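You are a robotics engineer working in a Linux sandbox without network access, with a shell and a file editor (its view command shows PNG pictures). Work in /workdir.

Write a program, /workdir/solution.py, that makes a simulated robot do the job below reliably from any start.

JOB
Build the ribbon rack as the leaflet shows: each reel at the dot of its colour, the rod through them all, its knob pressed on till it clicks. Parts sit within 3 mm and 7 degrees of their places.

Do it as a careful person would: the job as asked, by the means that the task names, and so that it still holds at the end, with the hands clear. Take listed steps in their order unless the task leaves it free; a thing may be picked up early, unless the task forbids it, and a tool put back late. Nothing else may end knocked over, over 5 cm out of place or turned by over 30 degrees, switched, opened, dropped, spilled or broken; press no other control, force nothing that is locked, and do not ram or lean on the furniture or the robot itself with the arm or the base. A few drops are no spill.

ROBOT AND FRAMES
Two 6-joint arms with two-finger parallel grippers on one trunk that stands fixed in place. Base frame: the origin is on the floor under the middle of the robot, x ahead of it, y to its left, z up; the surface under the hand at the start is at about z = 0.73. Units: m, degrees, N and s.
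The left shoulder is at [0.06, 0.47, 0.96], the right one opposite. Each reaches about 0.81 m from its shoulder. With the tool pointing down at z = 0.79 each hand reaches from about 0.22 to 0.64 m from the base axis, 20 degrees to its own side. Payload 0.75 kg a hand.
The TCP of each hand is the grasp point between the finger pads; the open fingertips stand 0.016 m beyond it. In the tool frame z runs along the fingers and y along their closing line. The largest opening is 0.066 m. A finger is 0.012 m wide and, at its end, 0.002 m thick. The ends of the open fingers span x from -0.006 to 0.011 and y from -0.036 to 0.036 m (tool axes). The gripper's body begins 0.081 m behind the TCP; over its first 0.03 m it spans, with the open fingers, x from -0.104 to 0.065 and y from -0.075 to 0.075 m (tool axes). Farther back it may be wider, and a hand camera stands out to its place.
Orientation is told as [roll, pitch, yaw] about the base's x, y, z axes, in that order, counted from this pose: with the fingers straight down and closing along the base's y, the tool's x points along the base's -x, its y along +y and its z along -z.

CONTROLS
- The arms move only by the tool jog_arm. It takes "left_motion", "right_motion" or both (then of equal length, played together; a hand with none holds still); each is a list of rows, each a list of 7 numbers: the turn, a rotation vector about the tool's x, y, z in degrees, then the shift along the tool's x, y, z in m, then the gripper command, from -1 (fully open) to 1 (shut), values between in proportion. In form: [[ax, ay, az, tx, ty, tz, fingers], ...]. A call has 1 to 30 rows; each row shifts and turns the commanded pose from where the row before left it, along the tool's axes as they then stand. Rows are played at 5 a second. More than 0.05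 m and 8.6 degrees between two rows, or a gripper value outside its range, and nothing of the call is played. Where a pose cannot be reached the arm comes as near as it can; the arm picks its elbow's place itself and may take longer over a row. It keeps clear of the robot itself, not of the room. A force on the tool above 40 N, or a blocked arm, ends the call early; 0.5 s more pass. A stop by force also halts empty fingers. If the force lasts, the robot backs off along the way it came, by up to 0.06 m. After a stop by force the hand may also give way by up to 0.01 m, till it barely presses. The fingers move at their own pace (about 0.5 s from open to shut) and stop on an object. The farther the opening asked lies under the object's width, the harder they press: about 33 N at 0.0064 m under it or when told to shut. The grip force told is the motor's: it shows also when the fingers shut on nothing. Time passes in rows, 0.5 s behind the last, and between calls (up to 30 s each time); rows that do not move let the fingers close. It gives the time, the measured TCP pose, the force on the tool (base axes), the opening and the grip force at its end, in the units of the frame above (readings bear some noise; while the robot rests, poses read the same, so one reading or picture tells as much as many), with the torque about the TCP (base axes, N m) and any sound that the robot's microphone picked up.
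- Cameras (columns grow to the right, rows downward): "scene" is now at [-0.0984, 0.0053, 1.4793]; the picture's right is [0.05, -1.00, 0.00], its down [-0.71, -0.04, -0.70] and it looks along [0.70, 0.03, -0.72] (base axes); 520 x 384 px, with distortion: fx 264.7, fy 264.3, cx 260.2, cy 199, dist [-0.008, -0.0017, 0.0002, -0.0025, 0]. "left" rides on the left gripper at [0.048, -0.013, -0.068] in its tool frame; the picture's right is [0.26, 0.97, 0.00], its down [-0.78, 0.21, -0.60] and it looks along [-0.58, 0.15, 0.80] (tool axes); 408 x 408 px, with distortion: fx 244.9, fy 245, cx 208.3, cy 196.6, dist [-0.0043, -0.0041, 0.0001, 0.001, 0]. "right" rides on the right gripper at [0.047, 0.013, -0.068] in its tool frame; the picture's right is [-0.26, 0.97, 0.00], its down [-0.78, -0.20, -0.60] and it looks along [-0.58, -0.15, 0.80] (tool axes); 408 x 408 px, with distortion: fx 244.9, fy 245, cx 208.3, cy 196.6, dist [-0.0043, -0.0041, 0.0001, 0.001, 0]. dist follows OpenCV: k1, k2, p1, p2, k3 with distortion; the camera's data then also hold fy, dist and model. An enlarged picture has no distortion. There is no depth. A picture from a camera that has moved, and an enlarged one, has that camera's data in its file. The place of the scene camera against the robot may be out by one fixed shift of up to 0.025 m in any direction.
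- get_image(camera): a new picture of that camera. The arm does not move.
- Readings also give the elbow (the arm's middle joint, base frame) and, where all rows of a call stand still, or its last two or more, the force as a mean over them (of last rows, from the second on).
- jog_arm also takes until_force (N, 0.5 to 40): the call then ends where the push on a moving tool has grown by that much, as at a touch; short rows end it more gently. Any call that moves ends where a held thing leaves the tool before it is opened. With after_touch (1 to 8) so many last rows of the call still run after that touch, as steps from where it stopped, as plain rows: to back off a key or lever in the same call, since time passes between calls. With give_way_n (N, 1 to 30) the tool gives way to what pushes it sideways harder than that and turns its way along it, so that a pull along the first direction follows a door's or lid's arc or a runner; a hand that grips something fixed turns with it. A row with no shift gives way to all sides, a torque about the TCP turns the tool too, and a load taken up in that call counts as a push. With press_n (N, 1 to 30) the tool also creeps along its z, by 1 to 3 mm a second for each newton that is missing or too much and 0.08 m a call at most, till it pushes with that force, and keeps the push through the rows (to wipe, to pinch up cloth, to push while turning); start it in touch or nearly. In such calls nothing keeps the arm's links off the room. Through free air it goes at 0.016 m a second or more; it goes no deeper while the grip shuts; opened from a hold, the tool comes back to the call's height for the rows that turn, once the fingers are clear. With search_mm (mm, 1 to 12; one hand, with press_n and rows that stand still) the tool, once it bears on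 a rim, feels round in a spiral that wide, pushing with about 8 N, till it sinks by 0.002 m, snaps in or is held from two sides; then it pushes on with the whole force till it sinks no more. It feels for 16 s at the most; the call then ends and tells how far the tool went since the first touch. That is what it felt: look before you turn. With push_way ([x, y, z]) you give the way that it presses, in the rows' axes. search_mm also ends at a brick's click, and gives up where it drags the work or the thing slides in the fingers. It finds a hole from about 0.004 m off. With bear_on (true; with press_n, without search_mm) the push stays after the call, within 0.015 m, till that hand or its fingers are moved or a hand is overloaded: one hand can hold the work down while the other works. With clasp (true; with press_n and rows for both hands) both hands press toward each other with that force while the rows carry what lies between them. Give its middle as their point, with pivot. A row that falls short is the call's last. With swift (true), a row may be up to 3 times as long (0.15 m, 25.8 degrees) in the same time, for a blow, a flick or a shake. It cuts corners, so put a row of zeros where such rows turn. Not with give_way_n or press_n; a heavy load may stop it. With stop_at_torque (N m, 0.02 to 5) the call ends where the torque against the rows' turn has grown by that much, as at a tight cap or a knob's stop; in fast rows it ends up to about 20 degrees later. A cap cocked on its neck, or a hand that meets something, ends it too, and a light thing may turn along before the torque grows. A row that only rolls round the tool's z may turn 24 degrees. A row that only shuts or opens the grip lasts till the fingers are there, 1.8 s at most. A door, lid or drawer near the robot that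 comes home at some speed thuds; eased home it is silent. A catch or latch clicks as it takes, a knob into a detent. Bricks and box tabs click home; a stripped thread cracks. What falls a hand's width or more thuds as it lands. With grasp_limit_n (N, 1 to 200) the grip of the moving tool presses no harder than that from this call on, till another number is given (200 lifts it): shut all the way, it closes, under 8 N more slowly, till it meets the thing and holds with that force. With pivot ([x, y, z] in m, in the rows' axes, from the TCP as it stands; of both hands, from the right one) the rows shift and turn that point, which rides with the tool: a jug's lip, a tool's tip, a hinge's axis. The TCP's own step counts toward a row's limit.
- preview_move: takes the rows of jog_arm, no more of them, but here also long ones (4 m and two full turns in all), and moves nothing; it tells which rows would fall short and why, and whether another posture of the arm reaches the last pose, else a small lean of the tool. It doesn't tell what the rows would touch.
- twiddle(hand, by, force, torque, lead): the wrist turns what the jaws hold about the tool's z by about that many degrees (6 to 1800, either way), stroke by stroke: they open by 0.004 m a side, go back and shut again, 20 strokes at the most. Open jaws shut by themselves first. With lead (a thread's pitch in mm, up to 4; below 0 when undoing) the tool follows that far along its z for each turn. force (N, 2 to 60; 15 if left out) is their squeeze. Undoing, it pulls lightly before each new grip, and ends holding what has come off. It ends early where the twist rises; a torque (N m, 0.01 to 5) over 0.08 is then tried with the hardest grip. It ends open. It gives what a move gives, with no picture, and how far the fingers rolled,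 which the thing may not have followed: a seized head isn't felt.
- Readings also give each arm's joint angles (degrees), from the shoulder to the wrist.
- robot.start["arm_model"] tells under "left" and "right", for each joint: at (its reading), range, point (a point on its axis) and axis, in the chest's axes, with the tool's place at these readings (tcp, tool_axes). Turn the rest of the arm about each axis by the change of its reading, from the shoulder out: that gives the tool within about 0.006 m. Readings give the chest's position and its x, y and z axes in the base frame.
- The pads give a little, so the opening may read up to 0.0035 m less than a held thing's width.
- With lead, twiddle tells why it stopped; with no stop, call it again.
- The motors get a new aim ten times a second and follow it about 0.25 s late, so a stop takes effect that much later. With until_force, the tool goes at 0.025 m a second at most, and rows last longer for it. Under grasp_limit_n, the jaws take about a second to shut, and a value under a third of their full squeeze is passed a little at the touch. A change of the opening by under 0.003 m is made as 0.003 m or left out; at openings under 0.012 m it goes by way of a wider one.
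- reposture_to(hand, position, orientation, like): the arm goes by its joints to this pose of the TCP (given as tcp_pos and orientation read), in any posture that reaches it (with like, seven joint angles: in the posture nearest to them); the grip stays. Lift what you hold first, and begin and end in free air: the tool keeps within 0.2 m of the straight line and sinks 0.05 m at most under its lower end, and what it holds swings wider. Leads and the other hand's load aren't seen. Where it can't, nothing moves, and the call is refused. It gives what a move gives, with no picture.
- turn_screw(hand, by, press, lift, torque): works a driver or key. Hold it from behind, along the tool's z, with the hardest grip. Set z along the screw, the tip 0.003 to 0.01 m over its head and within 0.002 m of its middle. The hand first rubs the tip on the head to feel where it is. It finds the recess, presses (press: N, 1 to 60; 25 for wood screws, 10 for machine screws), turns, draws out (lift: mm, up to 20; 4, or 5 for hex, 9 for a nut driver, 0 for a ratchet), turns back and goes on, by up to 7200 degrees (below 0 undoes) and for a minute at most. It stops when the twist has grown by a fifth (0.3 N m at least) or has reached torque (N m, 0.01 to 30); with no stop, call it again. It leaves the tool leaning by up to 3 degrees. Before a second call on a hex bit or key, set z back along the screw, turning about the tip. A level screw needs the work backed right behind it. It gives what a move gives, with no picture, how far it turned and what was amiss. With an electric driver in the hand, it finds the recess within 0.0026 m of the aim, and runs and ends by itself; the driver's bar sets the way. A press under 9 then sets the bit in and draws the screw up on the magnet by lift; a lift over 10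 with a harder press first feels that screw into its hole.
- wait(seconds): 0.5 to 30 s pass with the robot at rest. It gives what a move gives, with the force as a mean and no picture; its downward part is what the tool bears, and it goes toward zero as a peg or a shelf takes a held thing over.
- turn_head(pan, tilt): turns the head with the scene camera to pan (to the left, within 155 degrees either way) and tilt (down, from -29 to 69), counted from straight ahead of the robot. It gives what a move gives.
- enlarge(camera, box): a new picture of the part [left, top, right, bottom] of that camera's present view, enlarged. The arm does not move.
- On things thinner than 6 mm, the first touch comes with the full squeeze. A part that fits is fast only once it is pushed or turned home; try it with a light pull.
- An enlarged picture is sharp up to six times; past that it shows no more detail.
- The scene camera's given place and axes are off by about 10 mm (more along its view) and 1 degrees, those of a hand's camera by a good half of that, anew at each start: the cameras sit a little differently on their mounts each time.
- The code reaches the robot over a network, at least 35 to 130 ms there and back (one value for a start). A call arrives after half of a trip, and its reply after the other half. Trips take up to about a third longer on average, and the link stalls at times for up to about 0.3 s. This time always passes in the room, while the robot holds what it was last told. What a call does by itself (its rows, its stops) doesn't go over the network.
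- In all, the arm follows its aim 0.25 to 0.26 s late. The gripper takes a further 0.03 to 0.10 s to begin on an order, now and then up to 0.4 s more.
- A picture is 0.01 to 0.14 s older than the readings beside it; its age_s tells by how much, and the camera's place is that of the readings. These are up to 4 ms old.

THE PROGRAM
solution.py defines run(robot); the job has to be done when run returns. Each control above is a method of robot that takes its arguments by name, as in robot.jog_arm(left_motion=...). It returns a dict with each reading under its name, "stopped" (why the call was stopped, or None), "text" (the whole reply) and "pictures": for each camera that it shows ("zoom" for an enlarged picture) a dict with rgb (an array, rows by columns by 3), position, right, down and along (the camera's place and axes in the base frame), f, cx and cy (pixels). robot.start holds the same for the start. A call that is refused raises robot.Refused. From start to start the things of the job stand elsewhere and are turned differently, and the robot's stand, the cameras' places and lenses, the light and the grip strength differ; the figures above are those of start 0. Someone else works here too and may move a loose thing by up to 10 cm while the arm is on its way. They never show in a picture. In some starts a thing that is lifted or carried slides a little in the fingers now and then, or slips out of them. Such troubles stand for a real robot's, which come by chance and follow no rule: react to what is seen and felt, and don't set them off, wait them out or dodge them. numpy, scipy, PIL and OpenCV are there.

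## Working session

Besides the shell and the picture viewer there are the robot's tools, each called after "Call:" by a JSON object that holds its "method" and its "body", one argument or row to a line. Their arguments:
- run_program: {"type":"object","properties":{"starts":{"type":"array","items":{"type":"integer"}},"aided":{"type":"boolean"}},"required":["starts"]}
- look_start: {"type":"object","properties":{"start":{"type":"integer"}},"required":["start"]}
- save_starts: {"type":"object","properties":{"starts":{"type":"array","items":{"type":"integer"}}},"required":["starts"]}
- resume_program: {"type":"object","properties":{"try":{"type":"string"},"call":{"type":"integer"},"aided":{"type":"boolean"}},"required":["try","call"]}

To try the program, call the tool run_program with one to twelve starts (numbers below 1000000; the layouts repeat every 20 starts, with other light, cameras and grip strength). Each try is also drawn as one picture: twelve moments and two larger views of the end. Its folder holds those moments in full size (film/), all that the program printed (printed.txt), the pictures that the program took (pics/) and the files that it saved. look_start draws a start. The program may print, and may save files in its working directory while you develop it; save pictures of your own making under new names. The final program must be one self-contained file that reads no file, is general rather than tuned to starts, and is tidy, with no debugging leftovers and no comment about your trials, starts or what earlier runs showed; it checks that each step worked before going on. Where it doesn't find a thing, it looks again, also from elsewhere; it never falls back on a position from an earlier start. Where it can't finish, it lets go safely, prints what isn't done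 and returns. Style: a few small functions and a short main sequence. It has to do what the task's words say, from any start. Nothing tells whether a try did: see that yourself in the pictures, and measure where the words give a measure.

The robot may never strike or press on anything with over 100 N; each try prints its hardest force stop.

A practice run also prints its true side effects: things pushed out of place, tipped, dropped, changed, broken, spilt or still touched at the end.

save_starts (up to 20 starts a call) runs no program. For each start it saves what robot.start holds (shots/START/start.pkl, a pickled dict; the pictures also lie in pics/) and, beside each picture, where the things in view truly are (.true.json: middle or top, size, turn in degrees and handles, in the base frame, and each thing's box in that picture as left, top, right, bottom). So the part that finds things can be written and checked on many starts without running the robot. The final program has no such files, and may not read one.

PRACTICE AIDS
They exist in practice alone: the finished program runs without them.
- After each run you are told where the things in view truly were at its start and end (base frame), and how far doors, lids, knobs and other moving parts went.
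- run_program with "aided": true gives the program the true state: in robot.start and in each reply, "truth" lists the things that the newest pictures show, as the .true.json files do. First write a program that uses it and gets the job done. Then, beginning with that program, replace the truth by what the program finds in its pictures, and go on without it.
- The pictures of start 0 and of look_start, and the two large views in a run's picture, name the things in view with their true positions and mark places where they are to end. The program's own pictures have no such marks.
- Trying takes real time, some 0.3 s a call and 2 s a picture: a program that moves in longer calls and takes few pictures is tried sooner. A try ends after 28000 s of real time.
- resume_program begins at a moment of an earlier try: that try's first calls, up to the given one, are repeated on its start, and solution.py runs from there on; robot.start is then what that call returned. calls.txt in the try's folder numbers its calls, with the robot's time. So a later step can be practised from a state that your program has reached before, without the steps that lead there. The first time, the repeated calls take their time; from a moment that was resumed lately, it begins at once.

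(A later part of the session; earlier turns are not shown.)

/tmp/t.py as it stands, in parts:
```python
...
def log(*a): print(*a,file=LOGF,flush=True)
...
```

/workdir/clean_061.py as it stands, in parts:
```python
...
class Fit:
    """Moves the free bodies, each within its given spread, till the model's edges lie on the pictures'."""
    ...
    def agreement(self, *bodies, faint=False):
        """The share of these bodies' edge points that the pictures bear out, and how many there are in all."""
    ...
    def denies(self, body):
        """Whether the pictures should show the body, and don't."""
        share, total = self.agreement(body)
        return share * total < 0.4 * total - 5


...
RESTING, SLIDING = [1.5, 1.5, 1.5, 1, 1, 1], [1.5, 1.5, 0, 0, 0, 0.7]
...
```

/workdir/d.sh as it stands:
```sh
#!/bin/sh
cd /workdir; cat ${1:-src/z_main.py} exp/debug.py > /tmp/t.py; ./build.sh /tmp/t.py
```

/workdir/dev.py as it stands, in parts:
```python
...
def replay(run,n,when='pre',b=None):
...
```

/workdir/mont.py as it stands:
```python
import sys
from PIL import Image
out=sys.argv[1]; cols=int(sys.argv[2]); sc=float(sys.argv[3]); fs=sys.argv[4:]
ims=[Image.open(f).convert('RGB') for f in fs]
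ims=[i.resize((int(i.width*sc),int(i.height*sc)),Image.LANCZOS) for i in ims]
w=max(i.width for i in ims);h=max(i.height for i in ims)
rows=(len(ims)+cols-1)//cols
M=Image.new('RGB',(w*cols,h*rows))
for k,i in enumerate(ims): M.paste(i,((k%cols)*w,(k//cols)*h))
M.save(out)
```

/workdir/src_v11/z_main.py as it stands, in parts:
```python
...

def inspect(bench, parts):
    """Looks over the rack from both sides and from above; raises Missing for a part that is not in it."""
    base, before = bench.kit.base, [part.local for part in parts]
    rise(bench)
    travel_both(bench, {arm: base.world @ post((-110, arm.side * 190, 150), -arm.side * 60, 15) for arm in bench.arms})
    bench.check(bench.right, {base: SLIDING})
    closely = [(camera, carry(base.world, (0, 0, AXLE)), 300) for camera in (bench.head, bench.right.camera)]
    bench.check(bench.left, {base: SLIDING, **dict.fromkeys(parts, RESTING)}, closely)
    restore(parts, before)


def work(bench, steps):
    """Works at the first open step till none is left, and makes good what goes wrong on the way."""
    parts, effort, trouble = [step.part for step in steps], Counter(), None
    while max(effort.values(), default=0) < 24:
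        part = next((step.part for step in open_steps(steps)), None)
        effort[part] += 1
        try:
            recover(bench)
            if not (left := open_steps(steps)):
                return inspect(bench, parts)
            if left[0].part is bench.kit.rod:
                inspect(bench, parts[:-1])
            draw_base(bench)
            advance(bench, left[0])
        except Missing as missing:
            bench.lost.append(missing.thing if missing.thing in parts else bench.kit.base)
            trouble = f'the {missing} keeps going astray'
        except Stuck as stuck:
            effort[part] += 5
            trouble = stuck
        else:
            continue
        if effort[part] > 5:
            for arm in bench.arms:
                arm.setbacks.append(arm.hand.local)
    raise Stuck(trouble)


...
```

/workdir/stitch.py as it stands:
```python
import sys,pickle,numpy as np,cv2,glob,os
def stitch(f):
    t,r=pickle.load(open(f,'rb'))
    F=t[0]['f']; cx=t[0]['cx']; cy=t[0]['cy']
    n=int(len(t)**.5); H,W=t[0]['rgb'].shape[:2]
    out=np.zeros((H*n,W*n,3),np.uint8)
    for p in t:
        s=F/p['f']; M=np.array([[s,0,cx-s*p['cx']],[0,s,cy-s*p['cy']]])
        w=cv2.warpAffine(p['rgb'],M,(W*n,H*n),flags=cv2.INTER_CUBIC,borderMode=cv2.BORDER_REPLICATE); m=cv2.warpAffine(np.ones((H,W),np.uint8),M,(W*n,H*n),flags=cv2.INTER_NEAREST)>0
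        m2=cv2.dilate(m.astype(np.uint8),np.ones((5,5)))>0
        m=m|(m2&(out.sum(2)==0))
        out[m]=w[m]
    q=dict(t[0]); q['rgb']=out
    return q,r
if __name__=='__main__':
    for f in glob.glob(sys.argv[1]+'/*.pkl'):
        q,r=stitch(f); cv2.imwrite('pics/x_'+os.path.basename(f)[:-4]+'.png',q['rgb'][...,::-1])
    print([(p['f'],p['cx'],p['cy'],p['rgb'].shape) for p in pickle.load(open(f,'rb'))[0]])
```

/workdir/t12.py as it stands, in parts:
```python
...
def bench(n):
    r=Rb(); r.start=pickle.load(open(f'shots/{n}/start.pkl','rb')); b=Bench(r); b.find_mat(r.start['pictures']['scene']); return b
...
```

```bash
cd /workdir; cp clean_061.py solution.py; cut -c1-230 runs/065_start503/log.txt; python3 mont.py pics/m.png 3 1 runs/065_start503/push_*.jpg
```

```text
calibrate c17 1104s True [ 41.0 -15.4 -71.3]
  s001 c19 assembled l 0.61 | hand 11.4/3.6
  s002 c21 assembled l 0.69 | hand 6.9/1.3
  s003 c23 assembled l 0.87 | hand 6.1/0.6
calibrate c28 1117s True [ 47.7   9.6 -62.6]
  s004 c30 assembled r 0.72 | hand 3.2/4.0
  s005 c32 assembled r 0.67 | hand 2.5/0.7
  s006 c34 assembled r 0.82 | hand 1.7/0.3
find_base c35 1126s True [ 55.7 -14.5  -1.2]
find_leaflet c36 1127s [240.8 -36.2   4.6]
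  s007 c40 press_home l 0.76 | hand 7.5/0.7 | base 0.6/0.2 (0.98 212) | knob 2.2/0.1 (0.96 25)
  s008 c50 press_home r 0.79 | hand 2.0/0.3 | base 0.3/0.1 (0.99 254) | knob 2.3/0.5 (0.95 74)
   both c55 [-0.4, 23.7, 4.5] [-1.6, -21.2, 2.1] None None
   both c56 [-1.1, 2.1, 1.3] [-1.4, -2.0, 1.5] None None
  s009 c63 press_home l 0.79 | hand 0.8/0.1 | base 0.2/0.1 (0.98 179) | knob 3.0/2.8 (0.96 23)
  s010 c70 press_home r 0.82 | hand 0.1/0.1 | base 0.1/0.0 (0.97 235) | knob 3.3/0.9 (0.93 80)
   TEXT 75 heard: snap | stopped in row 5 (left hand): the arm was blocked (hand on something outside); the commanded pose is now the measured one
   both c75 [1.6, -1.7, -0.4] [0.0, -1.4, -0.1] snap stopped in row 5 (left hand): the arm was blocked (hand on something outside); the commanded pose is now the measured one
   both c76 [-1.7, 3.1, 0.1] [-1.7, -1.2, -0.3] None None
  s011 c83 press_home l 0.77 | hand 0.5/0.1 | base 0.1/0.1 (0.97 175) | knob 2.0/0.2 (0.87 30)
  s012 c93 press_home r 0.84 | hand 0.3/0.0 | base 0.1/0.1 (0.99 238) | knob 0.7/0.8 (0.93 71)
   TEXT 98 stopped in row 5 (left hand): the arm was blocked (hand on something outside); the commanded pose is now the measured one
   both c98 [0.7, -0.5, -0.4] [-0.3, -0.6, -0.3] None stopped in row 5 (left hand): the arm was blocked (hand on something outside); the commanded pose is now the measured one
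   both c99 [-0.5, 1.8, 0.4] [-1.8, -0.4, 1.6] None None
  s013 c106 press_home l 0.79 | hand 0.2/0.1 | base 0.1/0.1 (0.98 177) | knob 1.8/0.1 (0.92 24)
  s014 c112 press_home r 0.84 | hand 0.3/0.0 | base 0.2/0.1 (0.99 244) | knob 1.4/0.5 (0.95 76)
   TEXT 119 stopped in row 5 (left hand): the arm was blocked (hand on something outside); the commanded pose is now the measured one
   both c119 [-0.9, 1.0, 0.3] [-0.8, -0.4, 0.4] None stopped in row 5 (left hand): the arm was blocked (hand on something outside); the commanded pose is now the measured one
   both c120 [-3.0, 4.3, 0.8] [-1.8, -0.7, 0.8] None None
  s015 c127 press_home l 0.80 | hand 0.3/0.2 | base 0.1/0.1 (0.98 179) | knob 1.6/0.1 (0.93 29)
  s016 c134 press_home r 0.84 | hand 0.3/0.0 | base 0.1/0.1 (0.99 240) | knob 2.4/0.4 (0.96 74)
   TEXT 140 stopped in row 5 (left hand): the arm was blocked (hand on something outside); the commanded pose is now the measured one
   both c140 [-0.5, 0.1, 0.2] [-1.2, -0.8, 0.0] None stopped in row 5 (left hand): the arm was blocked (hand on something outside); the commanded pose is now the measured one
   both c141 [-2.2, 3.0, 0.4] [-2.2, -2.2, 1.5] None None
  s017 c148 press_home l 0.80 | hand 0.5/0.1 | base 0.0/0.1 (0.98 176) | knob 2.2/0.1 (0.96 23)
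  s018 c154 press_home r 0.83 | hand 0.1/0.0 | base 0.1/0.1 (0.99 236) | knob 2.4/0.2 (0.97 74)
   TEXT 163 stopped in row 5 (left hand): the arm was blocked (hand on something outside); the commanded pose is now the measured one
   both c163 [-1.8, 1.5, 0.0] [-1.9, -0.3, 0.4] None stopped in row 5 (left hand): the arm was blocked (hand on something outside); the commanded pose is now the measured one
   both c164 [-2.9, 5.0, -0.2] [-2.2, -2.0, 0.8] None None
!! press_home c169 1411s Stuck the knob would not click
END c176 1419s
```

```bash
cd /workdir; cmp solution.py clean_061.py && echo same; ls runs | tail -6; diff -r src_v11 src | head -70
```

```text
same
061_start510
061_start511
062_start503
063_start503
064_start503
065_start503
diff -r src_v11/c_kit.py src/c_kit.py
115,116c115
< HEAD_PUSHES = [grip((0, ROD_BUTT - 3, -3), 0, 90, t, (0, 0), ((t - 55) / 15) ** 2) for t in (40, 48, 55, 62)]
< KNOB_PUSHES = [grip((0, 14.5, -3), 0, -90, t, (0, 0), ((t - 55) / 15) ** 2) for t in (40, 48, 55, 62)]
---
> HEAD_PUSH, KNOB_PUSH = (grip((0, y, -16.6), 0, -90 * np.sign(y), 20, (0, 0), 0) for y in (ROD_BUTT - 4.7, 15.7))
diff -r src_v11/h_moves.py src/h_moves.py
312c312
<     """Sets shut fingertips on the rod's head and on the knob and presses them together, ever harder till it clicks."""
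---
>     """Presses the rod's head and the knob together with the flanks of the shut fingers, ever harder till it clicks."""
314,315c314,319
<     ways = {rod: on_the_spot(bench, rod, HEAD_PUSHES), knob: on_the_spot(bench, knob, KNOB_PUSHES)}
<     travel_both(bench, {way.arm: hand_on(part, way, 30) for part, way in ways.items()})
---
>     ways = {rod: on_the_spot(bench, rod, [HEAD_PUSH]), knob: on_the_spot(bench, knob, [KNOB_PUSH])}
> 
>     def off(part, gap):
>         return pose(rod.world[:3, 1] * (gap if part is knob else -gap)) @ hand_on(part, ways[part])
> 
>     travel_both(bench, {way.arm: off(part, 25) for part, way in ways.items()})
320,321c324,325
<             way.arm.settle(hand_on(part, way, 6))
<             way.arm.glide(hand_on(part, way), 2)
---
>             way.arm.settle(off(part, 5))
>             way.arm.glide(off(part, -1), 2)
324c328
<             way.arm.glide(hand_on(part, way, 30), 6)
---
>             way.arm.glide(off(part, 25), 6)
```

View /workdir/pics/m.png

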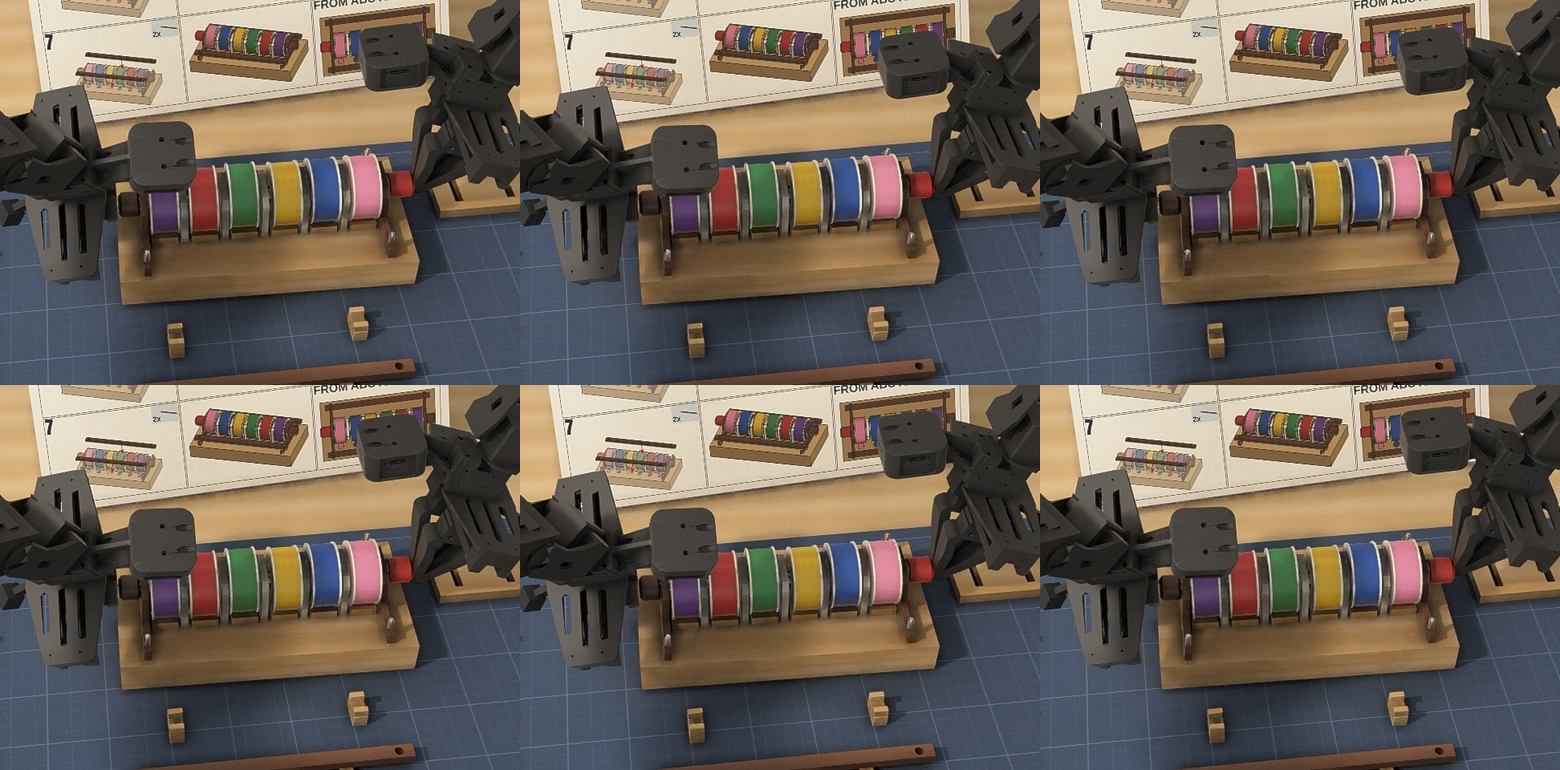

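```bash
cd /workdir; grep -H '^!! inspect' runs/0[4-6]*/log.txt | cut -c1-120; cat > t75.py <<'E'
from dev import *
from multiprocessing import Pool
def one(d):
    run=d.split('/')[1]; L=open(d+'/log.txt').read()
    ns=[int(m) for m in re.findall(r's(\d+) c\d+ inspect l',L)]
    if L.count('\nwork ')<2: return run+' unfinished'
    b,arm,free,s=replay(run,ns[-1],'post'); kit=b.kit
    parts=[p for p in kit.parts if p.parent is kit.base]
    fit=Fit(b.views,b.bodies,{kit.base:SLIDING,**dict.fromkeys(parts,RESTING)},b.things,(7,4,3))
    ag=[(fit.agreement(p),p.name) for p in parts]
    worst=min(ag,key=lambda a:a[0][0]*a[0][1]-0.4*a[0][1])
    return '%s %d parts, denied %s, worst %s %.2f %d'%(run,len(parts),[p.name for p in parts if fit.denies(p)],worst[1],*worst[0])
with Pool(4) as p:
    for o in p.imap(one,sorted(glob.glob('runs/05[678]_*')+glob.glob('runs/060_*'))): print(o,flush=True)
E
python3 t75.py
```

```text
056_start220 17 parts, denied [], worst divider 0.91 11
056_start221 17 parts, denied [], worst divider 0.89 9
056_start222 unfinished
056_start223 17 parts, denied [], worst divider 0.80 10
056_start224 17 parts, denied [], worst divider 1.00 10
056_start225 17 parts, denied [], worst divider 0.91 11
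056_start226 17 parts, denied [], worst divider 0.90 10
056_start227 17 parts, denied [], worst divider 0.58 12
056_start228 17 parts, denied [], worst divider 0.82 17
056_start229 17 parts, denied [], worst divider 0.71 14
056_start230 17 parts, denied [], worst divider 1.00 9
056_start231 17 parts, denied [], worst divider 1.00 8
057_start222 17 parts, denied [], worst divider 0.85 13
057_start232 unfinished
057_start233 17 parts, denied [], worst divider 1.00 12
057_start234 17 parts, denied [], worst divider 0.83 12
057_start235 17 parts, denied [], worst divider 0.89 9
057_start236 17 parts, denied [], worst divider 0.89 9
057_start237 17 parts, denied [], worst divider 0.75 8
057_start238 14 parts, denied ['end', 'reel'], worst end 0.03 182
057_start239 17 parts, denied [], worst divider 0.91 11
057_start240 17 parts, denied [], worst divider 1.00 8
057_start241 17 parts, denied [], worst divider 0.80 15
057_start243 17 parts, denied [], worst divider 1.00 8
058_start244 17 parts, denied [], worst divider 0.91 11
058_start245 17 parts, denied [], worst divider 0.88 8
058_start246 17 parts, denied [], worst divider 0.83 12
058_start247 17 parts, denied [], worst divider 0.81 16
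058_start248 17 parts, denied [], worst divider 0.91 11
058_start249 17 parts, denied [], worst divider 0.82 11
058_start250 17 parts, denied [], worst divider 1.00 8
058_start251 17 parts, denied [], worst divider 1.00 7
058_start252 17 parts, denied [], worst divider 0.62 8
058_start253 17 parts, denied [], worst divider 1.00 10
058_start258 17 parts, denied [], worst divider 0.79 14
058_start261 17 parts, denied [], worst divider 1.00 9
060_start254 17 parts, denied [], worst divider 0.89 9
060_start255 17 parts, denied [], worst divider 1.00 8
060_start256 17 parts, denied [], worst divider 1.00 10
060_start257 17 parts, denied [], worst divider 1.00 6
060_start259 17 parts, denied [], worst divider 0.83 6
060_start260 17 parts, denied [], worst divider 1.00 8
060_start262 17 parts, denied [], worst divider 1.00 6
060_start263 17 parts, denied [], worst divider 1.00 12
060_start265 17 parts, denied [], worst divider 1.00 10
060_start270 17 parts, denied [], worst divider 0.80 15
060_start271 17 parts, denied [], worst divider 0.85 13
060_start272 17 parts, denied [], worst divider 0.72 18
```

```bash
cd /workdir && python3 - <<'E'
s=open('src/z_main.py').read()
s=s.replace('''def inspect(bench, parts):
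    """Looks over the rack from both sides and from above; raises Missing for a part that is not in it."""
    base, before = bench.kit.base, [part.local for part in parts]
''','''def inspect(bench):
    """Looks over the rack from both sides and from above; raises Missing for a part that is no longer in it."""
    base = bench.kit.base
    parts = [part for part in bench.kit.parts if part.parent is base]
    before = [part.local for part in parts]
''')
s=s.replace('''                return inspect(bench, parts)
            if left[0].part is bench.kit.rod:
                inspect(bench, parts[:-1])
''','''                return inspect(bench)
            if left[0].part in (bench.kit.rod, bench.kit.rails[0]):
                inspect(bench)
''')
open('src/z_main.py','w').write(s)
E
diff src_v11/z_main.py src/z_main.py; ./build.sh; awk 'length>120{print FNR": "length}' solution.py; ./d.sh; cat sum.sh
```

```text
102,104c102,106
< def inspect(bench, parts):
<     """Looks over the rack from both sides and from above; raises Missing for a part that is not in it."""
<     base, before = bench.kit.base, [part.local for part in parts]
---
> def inspect(bench):
>     """Looks over the rack from both sides and from above; raises Missing for a part that is no longer in it."""
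>     base = bench.kit.base
>     parts = [part for part in bench.kit.parts if part.parent is base]
>     before = [part.local for part in parts]
122,124c124,126
<                 return inspect(bench, parts)
<             if left[0].part is bench.kit.rod:
<                 inspect(bench, parts[:-1])
---
>                 return inspect(bench)
>             if left[0].part in (bench.kit.rod, bench.kit.rails[0]):
>                 inspect(bench)
#!/bin/sh
# compact summary of debug logs
for r in "$@"; do for d in /workdir/runs/$r*; do echo "== $(basename $d)"; cat $d/printed.txt; awk '
/^plan/{pl=pl" "substr($4,1,3)substr($7,1,1); if($0~/-> mat/)pl=pl"m"} /^  s.* attempt /{a++} /^put/{if(a>1)pl=pl"*"a; a=0}
/^!!|TEXT|^END|^locate|^set_aside|False|Traceback|Error/&&!/^match/{if(pl!="")print "  ",pl; pl=""; k=$1 $2 $5 $6 ($2=="DROP"||$1=="locate_part"?$4 $NF:""); if(++seen[k]<=3||$1=="END")print substr($0,1,150); else skipped++} END{if(skipped)print "(" skipped " repeats)"}' $d/log.txt | uniq | head -${N:-30}; done; done
```

Call:
{"method": "run_program", "body": {
  "starts": [503,200,56,75,512,513,514,515,516,517,518,519]
}}

```text
start 503: the program ran to its end; ended at 1380 s after 1128 calls; force stops 0; side effects: none; picture: runs/066_start503/film.png
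truly, at the start (base frame, m): ribbon rack base middle [0.547, -0.148, 0.759], turned 88.0 degrees; rack end middle [0.392, -0.369, 0.766], turned -90.0 degrees; rack end middle [0.392, -0.459, 0.766], turned -90.0 degrees; rack divider middle [0.557, -0.319, 0.766], turned -90.0 degrees; rack divider middle [0.557, -0.367, 0.766], turned -90.0 degrees; rack divider middle [0.557, -0.415, 0.766], turned -90.0 degrees; rack divider middle [0.557, -0.463, 0.766], turned -90.0 degrees; rack divider middle [0.557, -0.511, 0.766], turned -90.0 degrees; ribbon reel middle [0.422, 0.186, 0.767], turned 0.0 degrees; ribbon reel middle [0.546, 0.111, 0.767], turned 0.0 degrees; ribbon reel middle [0.422, 0.261, 0.767], turned 0.0 degrees; ribbon reel middle [0.547, 0.261, 0.767], turned 0.0 degrees; ribbon reel middle [0.421, 0.111, 0.767], turned 0.0 degrees; ribbon reel middle [0.547, 0.186, 0.767], turned 0.0 degrees; reel rod middle [0.411, -0.12, 0.755], turned 180.0 degrees; guide rail middle [0.364, -0.119, 0.75], turned -90.0 degrees
truly, at the end (base frame, m): ribbon rack base middle [0.517, -0.133, 0.759], turned 89.0 degrees; rack end middle [0.519, -0.031, 0.786], turned -91.0 degrees; rack end middle [0.515, -0.235, 0.786], turned -91.0 degrees; rack divider middle [0.519, -0.065, 0.786], turned -91.0 degrees; rack divider middle [0.518, -0.099, 0.786], turned -91.0 degrees; rack divider middle [0.517, -0.133, 0.786], turned -91.0 degrees; rack divider middle [0.517, -0.167, 0.786], turned -91.0 degrees; rack divider middle [0.516, -0.201, 0.786], turned -91.0 degrees; ribbon reel middle [0.516, -0.218, 0.799], turned -1.0 degrees; ribbon reel middle [0.516, -0.185, 0.799], turned -5.0 degrees; ribbon reel middle [0.517, -0.149, 0.799], turned -1.0 degrees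; ribbon reel middle [0.516, -0.115, 0.799], turned -1.0 degrees; ribbon reel middle [0.517, -0.082, 0.799], turned 179.0 degrees; ribbon reel middle [0.518, -0.05, 0.799], turned -1.0 degrees; reel rod middle [0.518, -0.132, 0.798], turned 179.0 degrees; guide rail middle [0.566, -0.134, 0.787], turned -91.0 degrees

start 200: the program ran to its end; ended at 1350 s after 1008 calls; force stops 0; side effects: none; picture: runs/066_start200/film.png
truly, at the start (base frame, m): ribbon rack base middle [0.581, 0.029, 0.759], turned -94.0 degrees; rack end middle [0.402, -0.253, 0.766], turned -90.0 degrees; rack end middle [0.401, -0.343, 0.766], turned -90.0 degrees; rack divider middle [0.567, -0.204, 0.766], turned -90.0 degrees; rack divider middle [0.567, -0.252, 0.766], turned -90.0 degrees; rack divider middle [0.566, -0.3, 0.766], turned -90.0 degrees; rack divider middle [0.566, -0.348, 0.766], turned -90.0 degrees; rack divider middle [0.566, -0.396, 0.766], turned -90.0 degrees; ribbon reel middle [0.435, 0.302, 0.767], turned 0.0 degrees; ribbon reel middle [0.56, 0.226, 0.767], turned 0.0 degrees; ribbon reel middle [0.436, 0.377, 0.767], turned 0.0 degrees; ribbon reel middle [0.561, 0.376, 0.767], turned 0.0 degrees; ribbon reel middle [0.435, 0.227, 0.767], turned 0.0 degrees; ribbon reel middle [0.56, 0.301, 0.767], turned 0.0 degrees; reel rod middle [0.423, -0.004, 0.755], turned 180.0 degrees; guide rail middle [0.376, -0.003, 0.75], turned -90.0 degrees
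truly, at the end (base frame, m): ribbon rack base middle [0.529, 0.009, 0.759], turned -90.0 degrees; rack end middle [0.529, 0.111, 0.786], turned -90.0 degrees; rack end middle [0.529, -0.093, 0.786], turned 90.0 degrees; rack divider middle [0.529, 0.077, 0.786], turned -90.0 degrees; rack divider middle [0.529, 0.044, 0.786], turned -90.0 degrees; rack divider middle [0.529, 0.01, 0.786], turned -90.0 degrees; rack divider middle [0.529, -0.024, 0.786], turned -90.0 degrees; rack divider middle [0.529, -0.059, 0.786], turned -90.0 degrees; ribbon reel middle [0.529, 0.095, 0.799], turned 0.0 degrees; ribbon reel middle [0.529, 0.06, 0.799], turned 0.0 degrees; ribbon reel middle [0.529, 0.025, 0.799], turned 0.0 degrees; ribbon reel middle [0.528, -0.008, 0.799], turned 0.0 degrees; ribbon reel middle [0.529, -0.04, 0.799], turned 0.0 degrees; ribbon reel middle [0.529, -0.074, 0.799], turned 0.0 degrees; reel rod middle [0.529, 0.008, 0.798], turned 180.0 degrees; guide rail middle [0.579, 0.009, 0.787], turned -90.0 degrees

start 56: the program ran to its end; ended at 1125 s after 910 calls; force stops 0; side effects: none; picture: runs/066_start56/film.png
truly, at the start (base frame, m): ribbon rack base middle [0.478, -0.038, 0.759], turned -89.0 degrees; rack end middle [0.358, -0.29, 0.766], turned -89.0 degrees; rack end middle [0.36, -0.38, 0.766], turned -89.0 degrees; rack divider middle [0.522, -0.237, 0.766], turned -89.0 degrees; rack divider middle [0.523, -0.285, 0.766], turned -89.0 degrees; rack divider middle [0.524, -0.333, 0.766], turned -89.0 degrees; rack divider middle [0.525, -0.381, 0.766], turned -89.0 degrees; rack divider middle [0.526, -0.429, 0.766], turned -89.0 degrees; ribbon reel middle [0.376, 0.265, 0.767], turned 1.0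 degrees; ribbon reel middle [0.503, 0.193, 0.767], turned 1.0 degrees; ribbon reel middle [0.375, 0.34, 0.767], turned 1.0 degrees; ribbon reel middle [0.5, 0.343, 0.767], turned 1.0 degrees; ribbon reel middle [0.378, 0.19, 0.767], turned 1.0 degrees; ribbon reel middle [0.501, 0.268, 0.767], turned 1.0 degrees; reel rod middle [0.372, -0.041, 0.755], turned -179.0 degrees; guide rail middle [0.325, -0.041, 0.75], turned -89.0 degrees
truly, at the end (base frame, m): ribbon rack base middle [0.477, -0.037, 0.759], turned -89.0 degrees; rack end middle [0.476, 0.065, 0.786], turned 91.0 degrees; rack end middle [0.48, -0.139, 0.786], turned -90.0 degrees; rack divider middle [0.476, 0.031, 0.786], turned -89.0 degrees; rack divider middle [0.477, -0.003, 0.786], turned -89.0 degrees; rack divider middle [0.478, -0.037, 0.786], turned -89.0 degrees; rack divider middle [0.479, -0.071, 0.786], turned -89.0 degrees; rack divider middle [0.479, -0.105, 0.786], turned -89.0 degrees; ribbon reel middle [0.476, 0.048, 0.799], turned -179.0 degrees; ribbon reel middle [0.477, 0.014, 0.799], turned 1.0 degrees; ribbon reel middle [0.476, -0.021, 0.799], turned 1.0 degrees; ribbon reel middle [0.477, -0.055, 0.799], turned 1.0 degrees; ribbon reel middle [0.479, -0.088, 0.799], turned 1.0 degrees; ribbon reel middle [0.478, -0.121, 0.799], turned 1.0 degrees; reel rod middle [0.478, -0.039, 0.798], turned -179.0 degrees; guide rail middle [0.528, -0.037, 0.787], turned -89.0 degrees

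start 75: the program ran to its end; ended at 1168 s after 973 calls; force stops 0; side effects: none; picture: runs/066_start75/film.png
truly, at the start (base frame, m): ribbon rack base middle [0.553, -0.004, 0.759], turned -87.0 degrees; rack end middle [0.403, -0.303, 0.766], turned -89.0 degrees; rack end middle [0.404, -0.393, 0.766], turned -89.0 degrees; rack divider middle [0.567, -0.252, 0.766], turned -89.0 degrees; rack divider middle [0.568, -0.3, 0.766], turned -89.0 degrees; rack divider middle [0.569, -0.348, 0.766], turned -89.0 degrees; rack divider middle [0.569, -0.396, 0.766], turned -89.0 degrees; rack divider middle [0.57, -0.444, 0.766], turned -89.0 degrees; ribbon reel middle [0.426, 0.252, 0.767], turned 1.0 degrees; ribbon reel middle [0.552, 0.178, 0.767], turned 1.0 degrees; ribbon reel middle [0.425, 0.327, 0.767], turned 1.0 degrees; ribbon reel middle [0.55, 0.328, 0.767], turned 1.0 degrees; ribbon reel middle [0.427, 0.177, 0.767], turned 1.0 degrees; ribbon reel middle [0.551, 0.253, 0.767], turned 1.0 degrees; reel rod middle [0.419, -0.054, 0.755], turned -179.0 degrees; guide rail middle [0.372, -0.054, 0.75], turned -89.0 degrees
truly, at the end (base frame, m): ribbon rack base middle [0.524, -0.038, 0.759], turned -89.0 degrees; rack end middle [0.523, 0.064, 0.786], turned -89.0 degrees; rack end middle [0.526, -0.14, 0.786], turned -88.0 degrees; rack divider middle [0.523, 0.03, 0.786], turned -89.0 degrees; rack divider middle [0.524, -0.004, 0.786], turned -89.0 degrees; rack divider middle [0.525, -0.038, 0.786], turned -89.0 degrees; rack divider middle [0.525, -0.073, 0.786], turned -89.0 degrees; rack divider middle [0.526, -0.106, 0.786], turned -89.0 degrees; ribbon reel middle [0.522, 0.047, 0.799], turned 1.0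 degrees; ribbon reel middle [0.524, 0.012, 0.799], turned 1.0 degrees; ribbon reel middle [0.525, -0.022, 0.799], turned 1.0 degrees; ribbon reel middle [0.525, -0.054, 0.799], turned 1.0 degrees; ribbon reel middle [0.526, -0.089, 0.799], turned 1.0 degrees; ribbon reel middle [0.525, -0.122, 0.799], turned 1.0 degrees; reel rod middle [0.525, -0.039, 0.798], turned -179.0 degrees; guide rail middle [0.575, -0.037, 0.787], turned -89.0 degrees

start 512: the program ran to its end; ended at 1311 s after 992 calls; force stops 0; side effects: none; picture: runs/066_start512/film.png
truly, at the start (base frame, m): ribbon rack base middle [0.504, 0.027, 0.759], turned -102.0 degrees; rack end middle [0.34, -0.226, 0.766], turned -91.0 degrees; rack end middle [0.338, -0.316, 0.766], turned -91.0 degrees; rack divider middle [0.505, -0.178, 0.766], turned -91.0 degrees; rack divider middle [0.505, -0.226, 0.766], turned -91.0 degrees; rack divider middle [0.504, -0.274, 0.766], turned -91.0 degrees; rack divider middle [0.503, -0.322, 0.766], turned -91.0 degrees; rack divider middle [0.502, -0.37, 0.766], turned -91.0 degrees; ribbon reel middle [0.377, 0.329, 0.767], turned -1.0 degrees; ribbon reel middle [0.501, 0.252, 0.767], turned -1.0 degrees; ribbon reel middle [0.379, 0.404, 0.767], turned -1.0 degrees; ribbon reel middle [0.504, 0.402, 0.767], turned -1.0 degrees; ribbon reel middle [0.376, 0.254, 0.767], turned -1.0 degrees; ribbon reel middle [0.502, 0.327, 0.767], turned -1.0 degrees; reel rod middle [0.362, 0.023, 0.755], turned 179.0 degrees; guide rail middle [0.315, 0.025, 0.75], turned -91.0 degrees
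truly, at the end (base frame, m): ribbon rack base middle [0.468, 0.029, 0.759], turned -93.0 degrees; rack end middle [0.473, 0.131, 0.786], turned -93.0 degrees; rack end middle [0.462, -0.073, 0.786], turned 88.0 degrees; rack divider middle [0.471, 0.097, 0.786], turned -93.0 degrees; rack divider middle [0.47, 0.063, 0.786], turned -93.0 degrees; rack divider middle [0.468, 0.029, 0.786], turned -93.0 degrees; rack divider middle [0.466, -0.005, 0.786], turned -93.0 degrees; rack divider middle [0.464, -0.039, 0.786], turned -93.0 degrees; ribbon reel middle [0.473, 0.115, 0.799], turned 177.0 degrees; ribbon reel middle [0.47, 0.079, 0.799], turned -3.0 degrees; ribbon reel middle [0.469, 0.047, 0.799], turned 177.0 degrees; ribbon reel middle [0.467, 0.012, 0.799], turned -3.0 degrees; ribbon reel middle [0.465, -0.022, 0.799], turned 177.0 degrees; ribbon reel middle [0.463, -0.054, 0.799], turned -3.0 degrees; reel rod middle [0.467, 0.028, 0.798], turned 177.0 degrees; guide rail middle [0.518, 0.026, 0.787], turned -93.0 degrees

start 513: the program ran to its end; ended at 1223 s after 978 calls; force stops 0; side effects: none; picture: runs/066_start513/film.png
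truly, at the start (base frame, m): ribbon rack base middle [0.525, -0.049, 0.759], turned -89.0 degrees; rack end middle [0.404, -0.301, 0.766], turned -89.0 degrees; rack end middle [0.406, -0.391, 0.766], turned -89.0 degrees; rack divider middle [0.569, -0.248, 0.766], turned -89.0 degrees; rack divider middle [0.569, -0.296, 0.766], turned -89.0 degrees; rack divider middle [0.57, -0.344, 0.766], turned -89.0 degrees; rack divider middle [0.571, -0.392, 0.766], turned -89.0 degrees; rack divider middle [0.572, -0.44, 0.766], turned -89.0 degrees; ribbon reel middle [0.424, 0.255, 0.767], turned 1.0 degrees; ribbon reel middle [0.551, 0.182, 0.767], turned 1.0 degrees; ribbon reel middle [0.423, 0.33, 0.767], turned 1.0 degrees; ribbon reel middle [0.548, 0.332, 0.767], turned 1.0 degrees; ribbon reel middle [0.426, 0.18, 0.767], turned 1.0 degrees; ribbon reel middle [0.549, 0.257, 0.767], turned 1.0 degrees; reel rod middle [0.419, -0.052, 0.755], turned -179.0 degrees; guide rail middle [0.372, -0.051, 0.75], turned -89.0 degrees
truly, at the end (base frame, m): ribbon rack base middle [0.525, -0.049, 0.759], turned -89.0 degrees; rack end middle [0.523, 0.053, 0.786], turned -89.0 degrees; rack end middle [0.527, -0.151, 0.786], turned -89.0 degrees; rack divider middle [0.524, 0.019, 0.786], turned -89.0 degrees; rack divider middle [0.525, -0.015, 0.786], turned -89.0 degrees; rack divider middle [0.526, -0.049, 0.786], turned -89.0 degrees; rack divider middle [0.526, -0.083, 0.786], turned -89.0 degrees; rack divider middle [0.527, -0.117, 0.786], turned -89.0 degrees; ribbon reel middle [0.523, 0.036, 0.799], turned 1.0 degrees; ribbon reel middle [0.525, 0.001, 0.799], turned 1.0 degrees; ribbon reel middle [0.525, -0.031, 0.799], turned 1.0 degrees; ribbon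 reel middle [0.526, -0.066, 0.799], turned 0.0 degrees; ribbon reel middle [0.527, -0.099, 0.799], turned 1.0 degrees; ribbon reel middle [0.526, -0.133, 0.799], turned 1.0 degrees; reel rod middle [0.526, -0.05, 0.798], turned -179.0 degrees; guide rail middle [0.576, -0.048, 0.787], turned -89.0 degrees

start 514: the program ran to its end; ended at 1120 s after 886 calls; force stops 0; side effects: none; picture: runs/066_start514/film.png
truly, at the start (base frame, m): ribbon rack base middle [0.505, 0.017, 0.759], turned -93.0 degrees; rack end middle [0.358, -0.307, 0.766], turned -90.0 degrees; rack end middle [0.359, -0.397, 0.766], turned -90.0 degrees; rack divider middle [0.523, -0.257, 0.766], turned -90.0 degrees; rack divider middle [0.523, -0.305, 0.766], turned -90.0 degrees; rack divider middle [0.523, -0.353, 0.766], turned -90.0 degrees; rack divider middle [0.524, -0.401, 0.766], turned -90.0 degrees; rack divider middle [0.524, -0.449, 0.766], turned -90.0 degrees; ribbon reel middle [0.385, 0.248, 0.767], turned 0.0 degrees; ribbon reel middle [0.51, 0.173, 0.767], turned 0.0 degrees; ribbon reel middle [0.384, 0.323, 0.767], turned 0.0 degrees; ribbon reel middle [0.509, 0.323, 0.767], turned 0.0 degrees; ribbon reel middle [0.385, 0.173, 0.767], turned 0.0 degrees; ribbon reel middle [0.51, 0.248, 0.767], turned 0.0 degrees; reel rod middle [0.376, -0.058, 0.755], turned -180.0 degrees; guide rail middle [0.329, -0.058, 0.75], turned -90.0 degrees
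truly, at the end (base frame, m): ribbon rack base middle [0.477, -0.041, 0.759], turned -89.0 degrees; rack end middle [0.476, 0.061, 0.786], turned 91.0 degrees; rack end middle [0.478, -0.143, 0.786], turned -89.0 degrees; rack divider middle [0.476, 0.027, 0.786], turned -89.0 degrees; rack divider middle [0.477, -0.007, 0.786], turned -89.0 degrees; rack divider middle [0.477, -0.041, 0.786], turned -89.0 degrees; rack divider middle [0.477, -0.075, 0.786], turned -89.0 degrees; rack divider middle [0.477, -0.109, 0.786], turned -89.0 degrees; ribbon reel middle [0.477, 0.044, 0.799], turned -179.0 degrees; ribbon reel middle [0.477, 0.01, 0.799], turned 1.0 degrees; ribbon reel middle [0.477, -0.025, 0.799], turned 1.0 degrees; ribbon reel middle [0.476, -0.059, 0.799], turned 1.0 degrees; ribbon reel middle [0.478, -0.092, 0.799], turned 2.0 degrees; ribbon reel middle [0.477, -0.125, 0.799], turned 0.0 degrees; reel rod middle [0.477, -0.042, 0.798], turned -180.0 degrees; guide rail middle [0.527, -0.039, 0.787], turned -90.0 degrees

start 515: the program ran to its end; ended at 1195 s after 946 calls; force stops 0; side effects: none; picture: runs/066_start515/film.png
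truly, at the start (base frame, m): ribbon rack base middle [0.553, -0.004, 0.759], turned -87.0 degrees; rack end middle [0.403, -0.303, 0.766], turned -89.0 degrees; rack end middle [0.404, -0.393, 0.766], turned -89.0 degrees; rack divider middle [0.568, -0.251, 0.766], turned -89.0 degrees; rack divider middle [0.568, -0.299, 0.766], turned -89.0 degrees; rack divider middle [0.569, -0.347, 0.766], turned -89.0 degrees; rack divider middle [0.569, -0.395, 0.766], turned -89.0 degrees; rack divider middle [0.57, -0.443, 0.766], turned -89.0 degrees; ribbon reel middle [0.426, 0.252, 0.767], turned 1.0 degrees; ribbon reel middle [0.552, 0.179, 0.767], turned 1.0 degrees; ribbon reel middle [0.425, 0.327, 0.767], turned 1.0 degrees; ribbon reel middle [0.55, 0.328, 0.767], turned 1.0 degrees; ribbon reel middle [0.427, 0.177, 0.767], turned 1.0 degrees; ribbon reel middle [0.551, 0.253, 0.767], turned 1.0 degrees; reel rod middle [0.419, -0.054, 0.755], turned -179.0 degrees; guide rail middle [0.372, -0.054, 0.75], turned -89.0 degrees
truly, at the end (base frame, m): ribbon rack base middle [0.525, -0.039, 0.759], turned -89.0 degrees; rack end middle [0.524, 0.063, 0.786], turned -89.0 degrees; rack end middle [0.526, -0.141, 0.786], turned -89.0 degrees; rack divider middle [0.524, 0.029, 0.786], turned -89.0 degrees; rack divider middle [0.525, -0.005, 0.786], turned -89.0 degrees; rack divider middle [0.525, -0.039, 0.786], turned -89.0 degrees; rack divider middle [0.525, -0.073, 0.786], turned -89.0 degrees; rack divider middle [0.526, -0.107, 0.786], turned -89.0 degrees; ribbon reel middle [0.523, 0.045, 0.799], turned 1.0 degrees; ribbon reel middle [0.525, 0.012, 0.799], turned 1.0 degrees; ribbon reel middle [0.526, -0.023, 0.799], turned 1.0 degrees; ribbon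 reel middle [0.524, -0.057, 0.799], turned 1.0 degrees; ribbon reel middle [0.526, -0.088, 0.799], turned 1.0 degrees; ribbon reel middle [0.525, -0.123, 0.799], turned 1.0 degrees; reel rod middle [0.525, -0.041, 0.798], turned -179.0 degrees; guide rail middle [0.576, -0.039, 0.787], turned -89.0 degrees

start 516: the program ran to its end; ended at 1377 s after 1066 calls; force stops 86, the hardest at 54 N; side effects: none; picture: runs/066_start516/film.png
truly, at the start (base frame, m): ribbon rack base middle [0.478, -0.038, 0.759], turned -89.0 degrees; rack end middle [0.358, -0.29, 0.766], turned -89.0 degrees; rack end middle [0.36, -0.38, 0.766], turned -89.0 degrees; rack divider middle [0.522, -0.237, 0.766], turned -89.0 degrees; rack divider middle [0.523, -0.285, 0.766], turned -89.0 degrees; rack divider middle [0.524, -0.333, 0.766], turned -89.0 degrees; rack divider middle [0.525, -0.381, 0.766], turned -89.0 degrees; rack divider middle [0.526, -0.429, 0.766], turned -89.0 degrees; ribbon reel middle [0.376, 0.265, 0.767], turned 1.0 degrees; ribbon reel middle [0.503, 0.193, 0.767], turned 1.0 degrees; ribbon reel middle [0.375, 0.34, 0.767], turned 1.0 degrees; ribbon reel middle [0.5, 0.343, 0.767], turned 1.0 degrees; ribbon reel middle [0.378, 0.19, 0.767], turned 1.0 degrees; ribbon reel middle [0.501, 0.268, 0.767], turned 1.0 degrees; reel rod middle [0.372, -0.041, 0.755], turned -179.0 degrees; guide rail middle [0.325, -0.041, 0.75], turned -89.0 degrees
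truly, at the end (base frame, m): ribbon rack base middle [0.478, -0.038, 0.759], turned -89.0 degrees; rack end middle [0.476, 0.064, 0.786], turned 91.0 degrees; rack end middle [0.481, -0.14, 0.786], turned -89.0 degrees; rack divider middle [0.477, 0.03, 0.786], turned -89.0 degrees; rack divider middle [0.478, -0.004, 0.786], turned -89.0 degrees; rack divider middle [0.478, -0.038, 0.786], turned -89.0 degrees; rack divider middle [0.479, -0.072, 0.786], turned -89.0 degrees; rack divider middle [0.48, -0.106, 0.786], turned -89.0 degrees; ribbon reel middle [0.477, 0.045, 0.799], turned -179.0 degrees; ribbon reel middle [0.477, 0.014, 0.799], turned 1.0 degrees; ribbon reel middle [0.477, -0.02, 0.799], turned 1.0 degrees; ribbon reel middle [0.479, -0.056, 0.799], turned 1.0 degrees; ribbon reel middle [0.48, -0.088, 0.799], turned 1.0 degrees; ribbon reel middle [0.479, -0.122, 0.799], turned 1.0 degrees; reel rod middle [0.479, -0.039, 0.798], turned -179.0 degrees; guide rail middle [0.528, -0.036, 0.787], turned -89.0 degrees

start 517: the program ran to its end; ended at 1375 s after 1025 calls; force stops 0; side effects: none; picture: runs/066_start517/film.png
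truly, at the start (base frame, m): ribbon rack base middle [0.487, 0.054, 0.759], turned -89.0 degrees; rack end middle [0.366, -0.198, 0.766], turned -89.0 degrees; rack end middle [0.367, -0.288, 0.766], turned -89.0 degrees; rack divider middle [0.53, -0.145, 0.766], turned -89.0 degrees; rack divider middle [0.53, -0.193, 0.766], turned -89.0 degrees; rack divider middle [0.531, -0.241, 0.766], turned -89.0 degrees; rack divider middle [0.532, -0.289, 0.766], turned -89.0 degrees; rack divider middle [0.533, -0.337, 0.766], turned -89.0 degrees; ribbon reel middle [0.387, 0.358, 0.767], turned 1.0 degrees; ribbon reel middle [0.513, 0.284, 0.767], turned 1.0 degrees; ribbon reel middle [0.386, 0.433, 0.767], turned 1.0 degrees; ribbon reel middle [0.511, 0.434, 0.767], turned 1.0 degrees; ribbon reel middle [0.388, 0.283, 0.767], turned 1.0 degrees; ribbon reel middle [0.512, 0.359, 0.767], turned 1.0 degrees; reel rod middle [0.381, 0.051, 0.755], turned -179.0 degrees; guide rail middle [0.334, 0.052, 0.75], turned -89.0 degrees
truly, at the end (base frame, m): ribbon rack base middle [0.486, 0.053, 0.759], turned -89.0 degrees; rack end middle [0.485, 0.155, 0.786], turned -89.0 degrees; rack end middle [0.488, -0.049, 0.786], turned 92.0 degrees; rack divider middle [0.486, 0.122, 0.786], turned -89.0 degrees; rack divider middle [0.486, 0.087, 0.786], turned -89.0 degrees; rack divider middle [0.487, 0.053, 0.786], turned -89.0 degrees; rack divider middle [0.487, 0.019, 0.786], turned -89.0 degrees; rack divider middle [0.488, -0.015, 0.786], turned -89.0 degrees; ribbon reel middle [0.486, 0.139, 0.799], turned -179.0 degrees; ribbon reel middle [0.485, 0.105, 0.799], turned 4.0 degrees; ribbon reel middle [0.487, 0.07, 0.799], turned -179.0 degrees; ribbon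 reel middle [0.486, 0.036, 0.799], turned 1.0 degrees; ribbon reel middle [0.486, 0.002, 0.799], turned 1.0 degrees; ribbon reel middle [0.487, -0.031, 0.799], turned 1.0 degrees; reel rod middle [0.487, 0.052, 0.798], turned -179.0 degrees; guide rail middle [0.537, 0.054, 0.787], turned -89.0 degrees

start 518: the program ran to its end; ended at 1192 s after 953 calls; force stops 0; side effects: none; picture: runs/066_start518/film.png
truly, at the start (base frame, m): ribbon rack base middle [0.482, -0.003, 0.759], turned -90.0 degrees; rack end middle [0.357, -0.253, 0.766], turned -90.0 degrees; rack end middle [0.357, -0.343, 0.766], turned -90.0 degrees; rack divider middle [0.522, -0.203, 0.766], turned -90.0 degrees; rack divider middle [0.522, -0.251, 0.766], turned -90.0 degrees; rack divider middle [0.522, -0.299, 0.766], turned -90.0 degrees; rack divider middle [0.522, -0.347, 0.766], turned -90.0 degrees; rack divider middle [0.522, -0.395, 0.766], turned -90.0 degrees; ribbon reel middle [0.387, 0.302, 0.767], turned 0.0 degrees; ribbon reel middle [0.511, 0.227, 0.767], turned 0.0 degrees; ribbon reel middle [0.387, 0.377, 0.767], turned 0.0 degrees; ribbon reel middle [0.512, 0.377, 0.767], turned 0.0 degrees; ribbon reel middle [0.386, 0.227, 0.767], turned 0.0 degrees; ribbon reel middle [0.512, 0.302, 0.767], turned 0.0 degrees; reel rod middle [0.376, -0.004, 0.755], turned 180.0 degrees; guide rail middle [0.329, -0.003, 0.75], turned -90.0 degrees
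truly, at the end (base frame, m): ribbon rack base middle [0.481, -0.003, 0.759], turned -90.0 degrees; rack end middle [0.482, 0.099, 0.786], turned 91.0 degrees; rack end middle [0.482, -0.105, 0.786], turned 91.0 degrees; rack divider middle [0.482, 0.065, 0.786], turned -90.0 degrees; rack divider middle [0.482, 0.031, 0.786], turned -90.0 degrees; rack divider middle [0.482, -0.003, 0.786], turned -90.0 degrees; rack divider middle [0.482, -0.037, 0.786], turned -90.0 degrees; rack divider middle [0.482, -0.071, 0.786], turned -90.0 degrees; ribbon reel middle [0.482, 0.083, 0.799], turned -179.0 degrees; ribbon reel middle [0.482, 0.049, 0.799], turned 0.0 degrees; ribbon reel middle [0.481, 0.015, 0.799], turned 0.0 degrees; ribbon reel middle [0.481, -0.02, 0.799], turned 0.0 degrees; ribbon reel middle [0.48, -0.054, 0.799], turned 0.0 degrees; ribbon reel middle [0.482, -0.087, 0.799], turned 0.0 degrees; reel rod middle [0.482, -0.004, 0.798], turned -180.0 degrees; guide rail middle [0.532, -0.003, 0.787], turned -90.0 degrees

start 519: the program ran to its end; ended at 1431 s after 1089 calls; force stops 0; side effects: none; picture: runs/066_start519/film.png
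truly, at the start (base frame, m): ribbon rack base middle [0.549, 0.09, 0.759], turned 102.0 degrees; rack end middle [0.409, -0.195, 0.766], turned -89.0 degrees; rack end middle [0.41, -0.285, 0.766], turned -89.0 degrees; rack divider middle [0.573, -0.143, 0.766], turned -89.0 degrees; rack divider middle [0.574, -0.191, 0.766], turned -89.0 degrees; rack divider middle [0.574, -0.239, 0.766], turned -89.0 degrees; rack divider middle [0.575, -0.287, 0.766], turned -89.0 degrees; rack divider middle [0.575, -0.335, 0.766], turned -89.0 degrees; ribbon reel middle [0.431, 0.36, 0.767], turned 1.0 degrees; ribbon reel middle [0.557, 0.287, 0.767], turned 1.0 degrees; ribbon reel middle [0.43, 0.435, 0.767], turned 1.0 degrees; ribbon reel middle [0.555, 0.437, 0.767], turned 1.0 degrees; ribbon reel middle [0.432, 0.285, 0.767], turned 1.0 degrees; ribbon reel middle [0.556, 0.362, 0.767], turned 1.0 degrees; reel rod middle [0.424, 0.054, 0.755], turned -179.0 degrees; guide rail middle [0.377, 0.054, 0.75], turned -89.0 degrees
truly, at the end (base frame, m): ribbon rack base middle [0.53, 0.076, 0.759], turned 95.0 degrees; rack end middle [0.522, 0.177, 0.786], turned -85.0 degrees; rack end middle [0.538, -0.026, 0.786], turned 95.0 degrees; rack divider middle [0.524, 0.144, 0.786], turned -86.0 degrees; rack divider middle [0.527, 0.11, 0.786], turned -86.0 degrees; rack divider middle [0.529, 0.076, 0.786], turned -86.0 degrees; rack divider middle [0.532, 0.042, 0.786], turned -86.0 degrees; rack divider middle [0.535, 0.008, 0.786], turned -86.0 degrees; ribbon reel middle [0.536, -0.009, 0.799], turned 5.0 degrees; ribbon reel middle [0.534, 0.023, 0.799], turned 5.0 degrees; ribbon reel middle [0.531, 0.058, 0.799], turned 5.0 degrees; ribbon reel middle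 [0.529, 0.092, 0.799], turned 5.0 degrees; ribbon reel middle [0.525, 0.126, 0.799], turned 5.0 degrees; ribbon reel middle [0.522, 0.161, 0.799], turned 5.0 degrees; reel rod middle [0.53, 0.077, 0.798], turned -176.0 degrees; guide rail middle [0.58, 0.08, 0.787], turned -85.0 degrees
```

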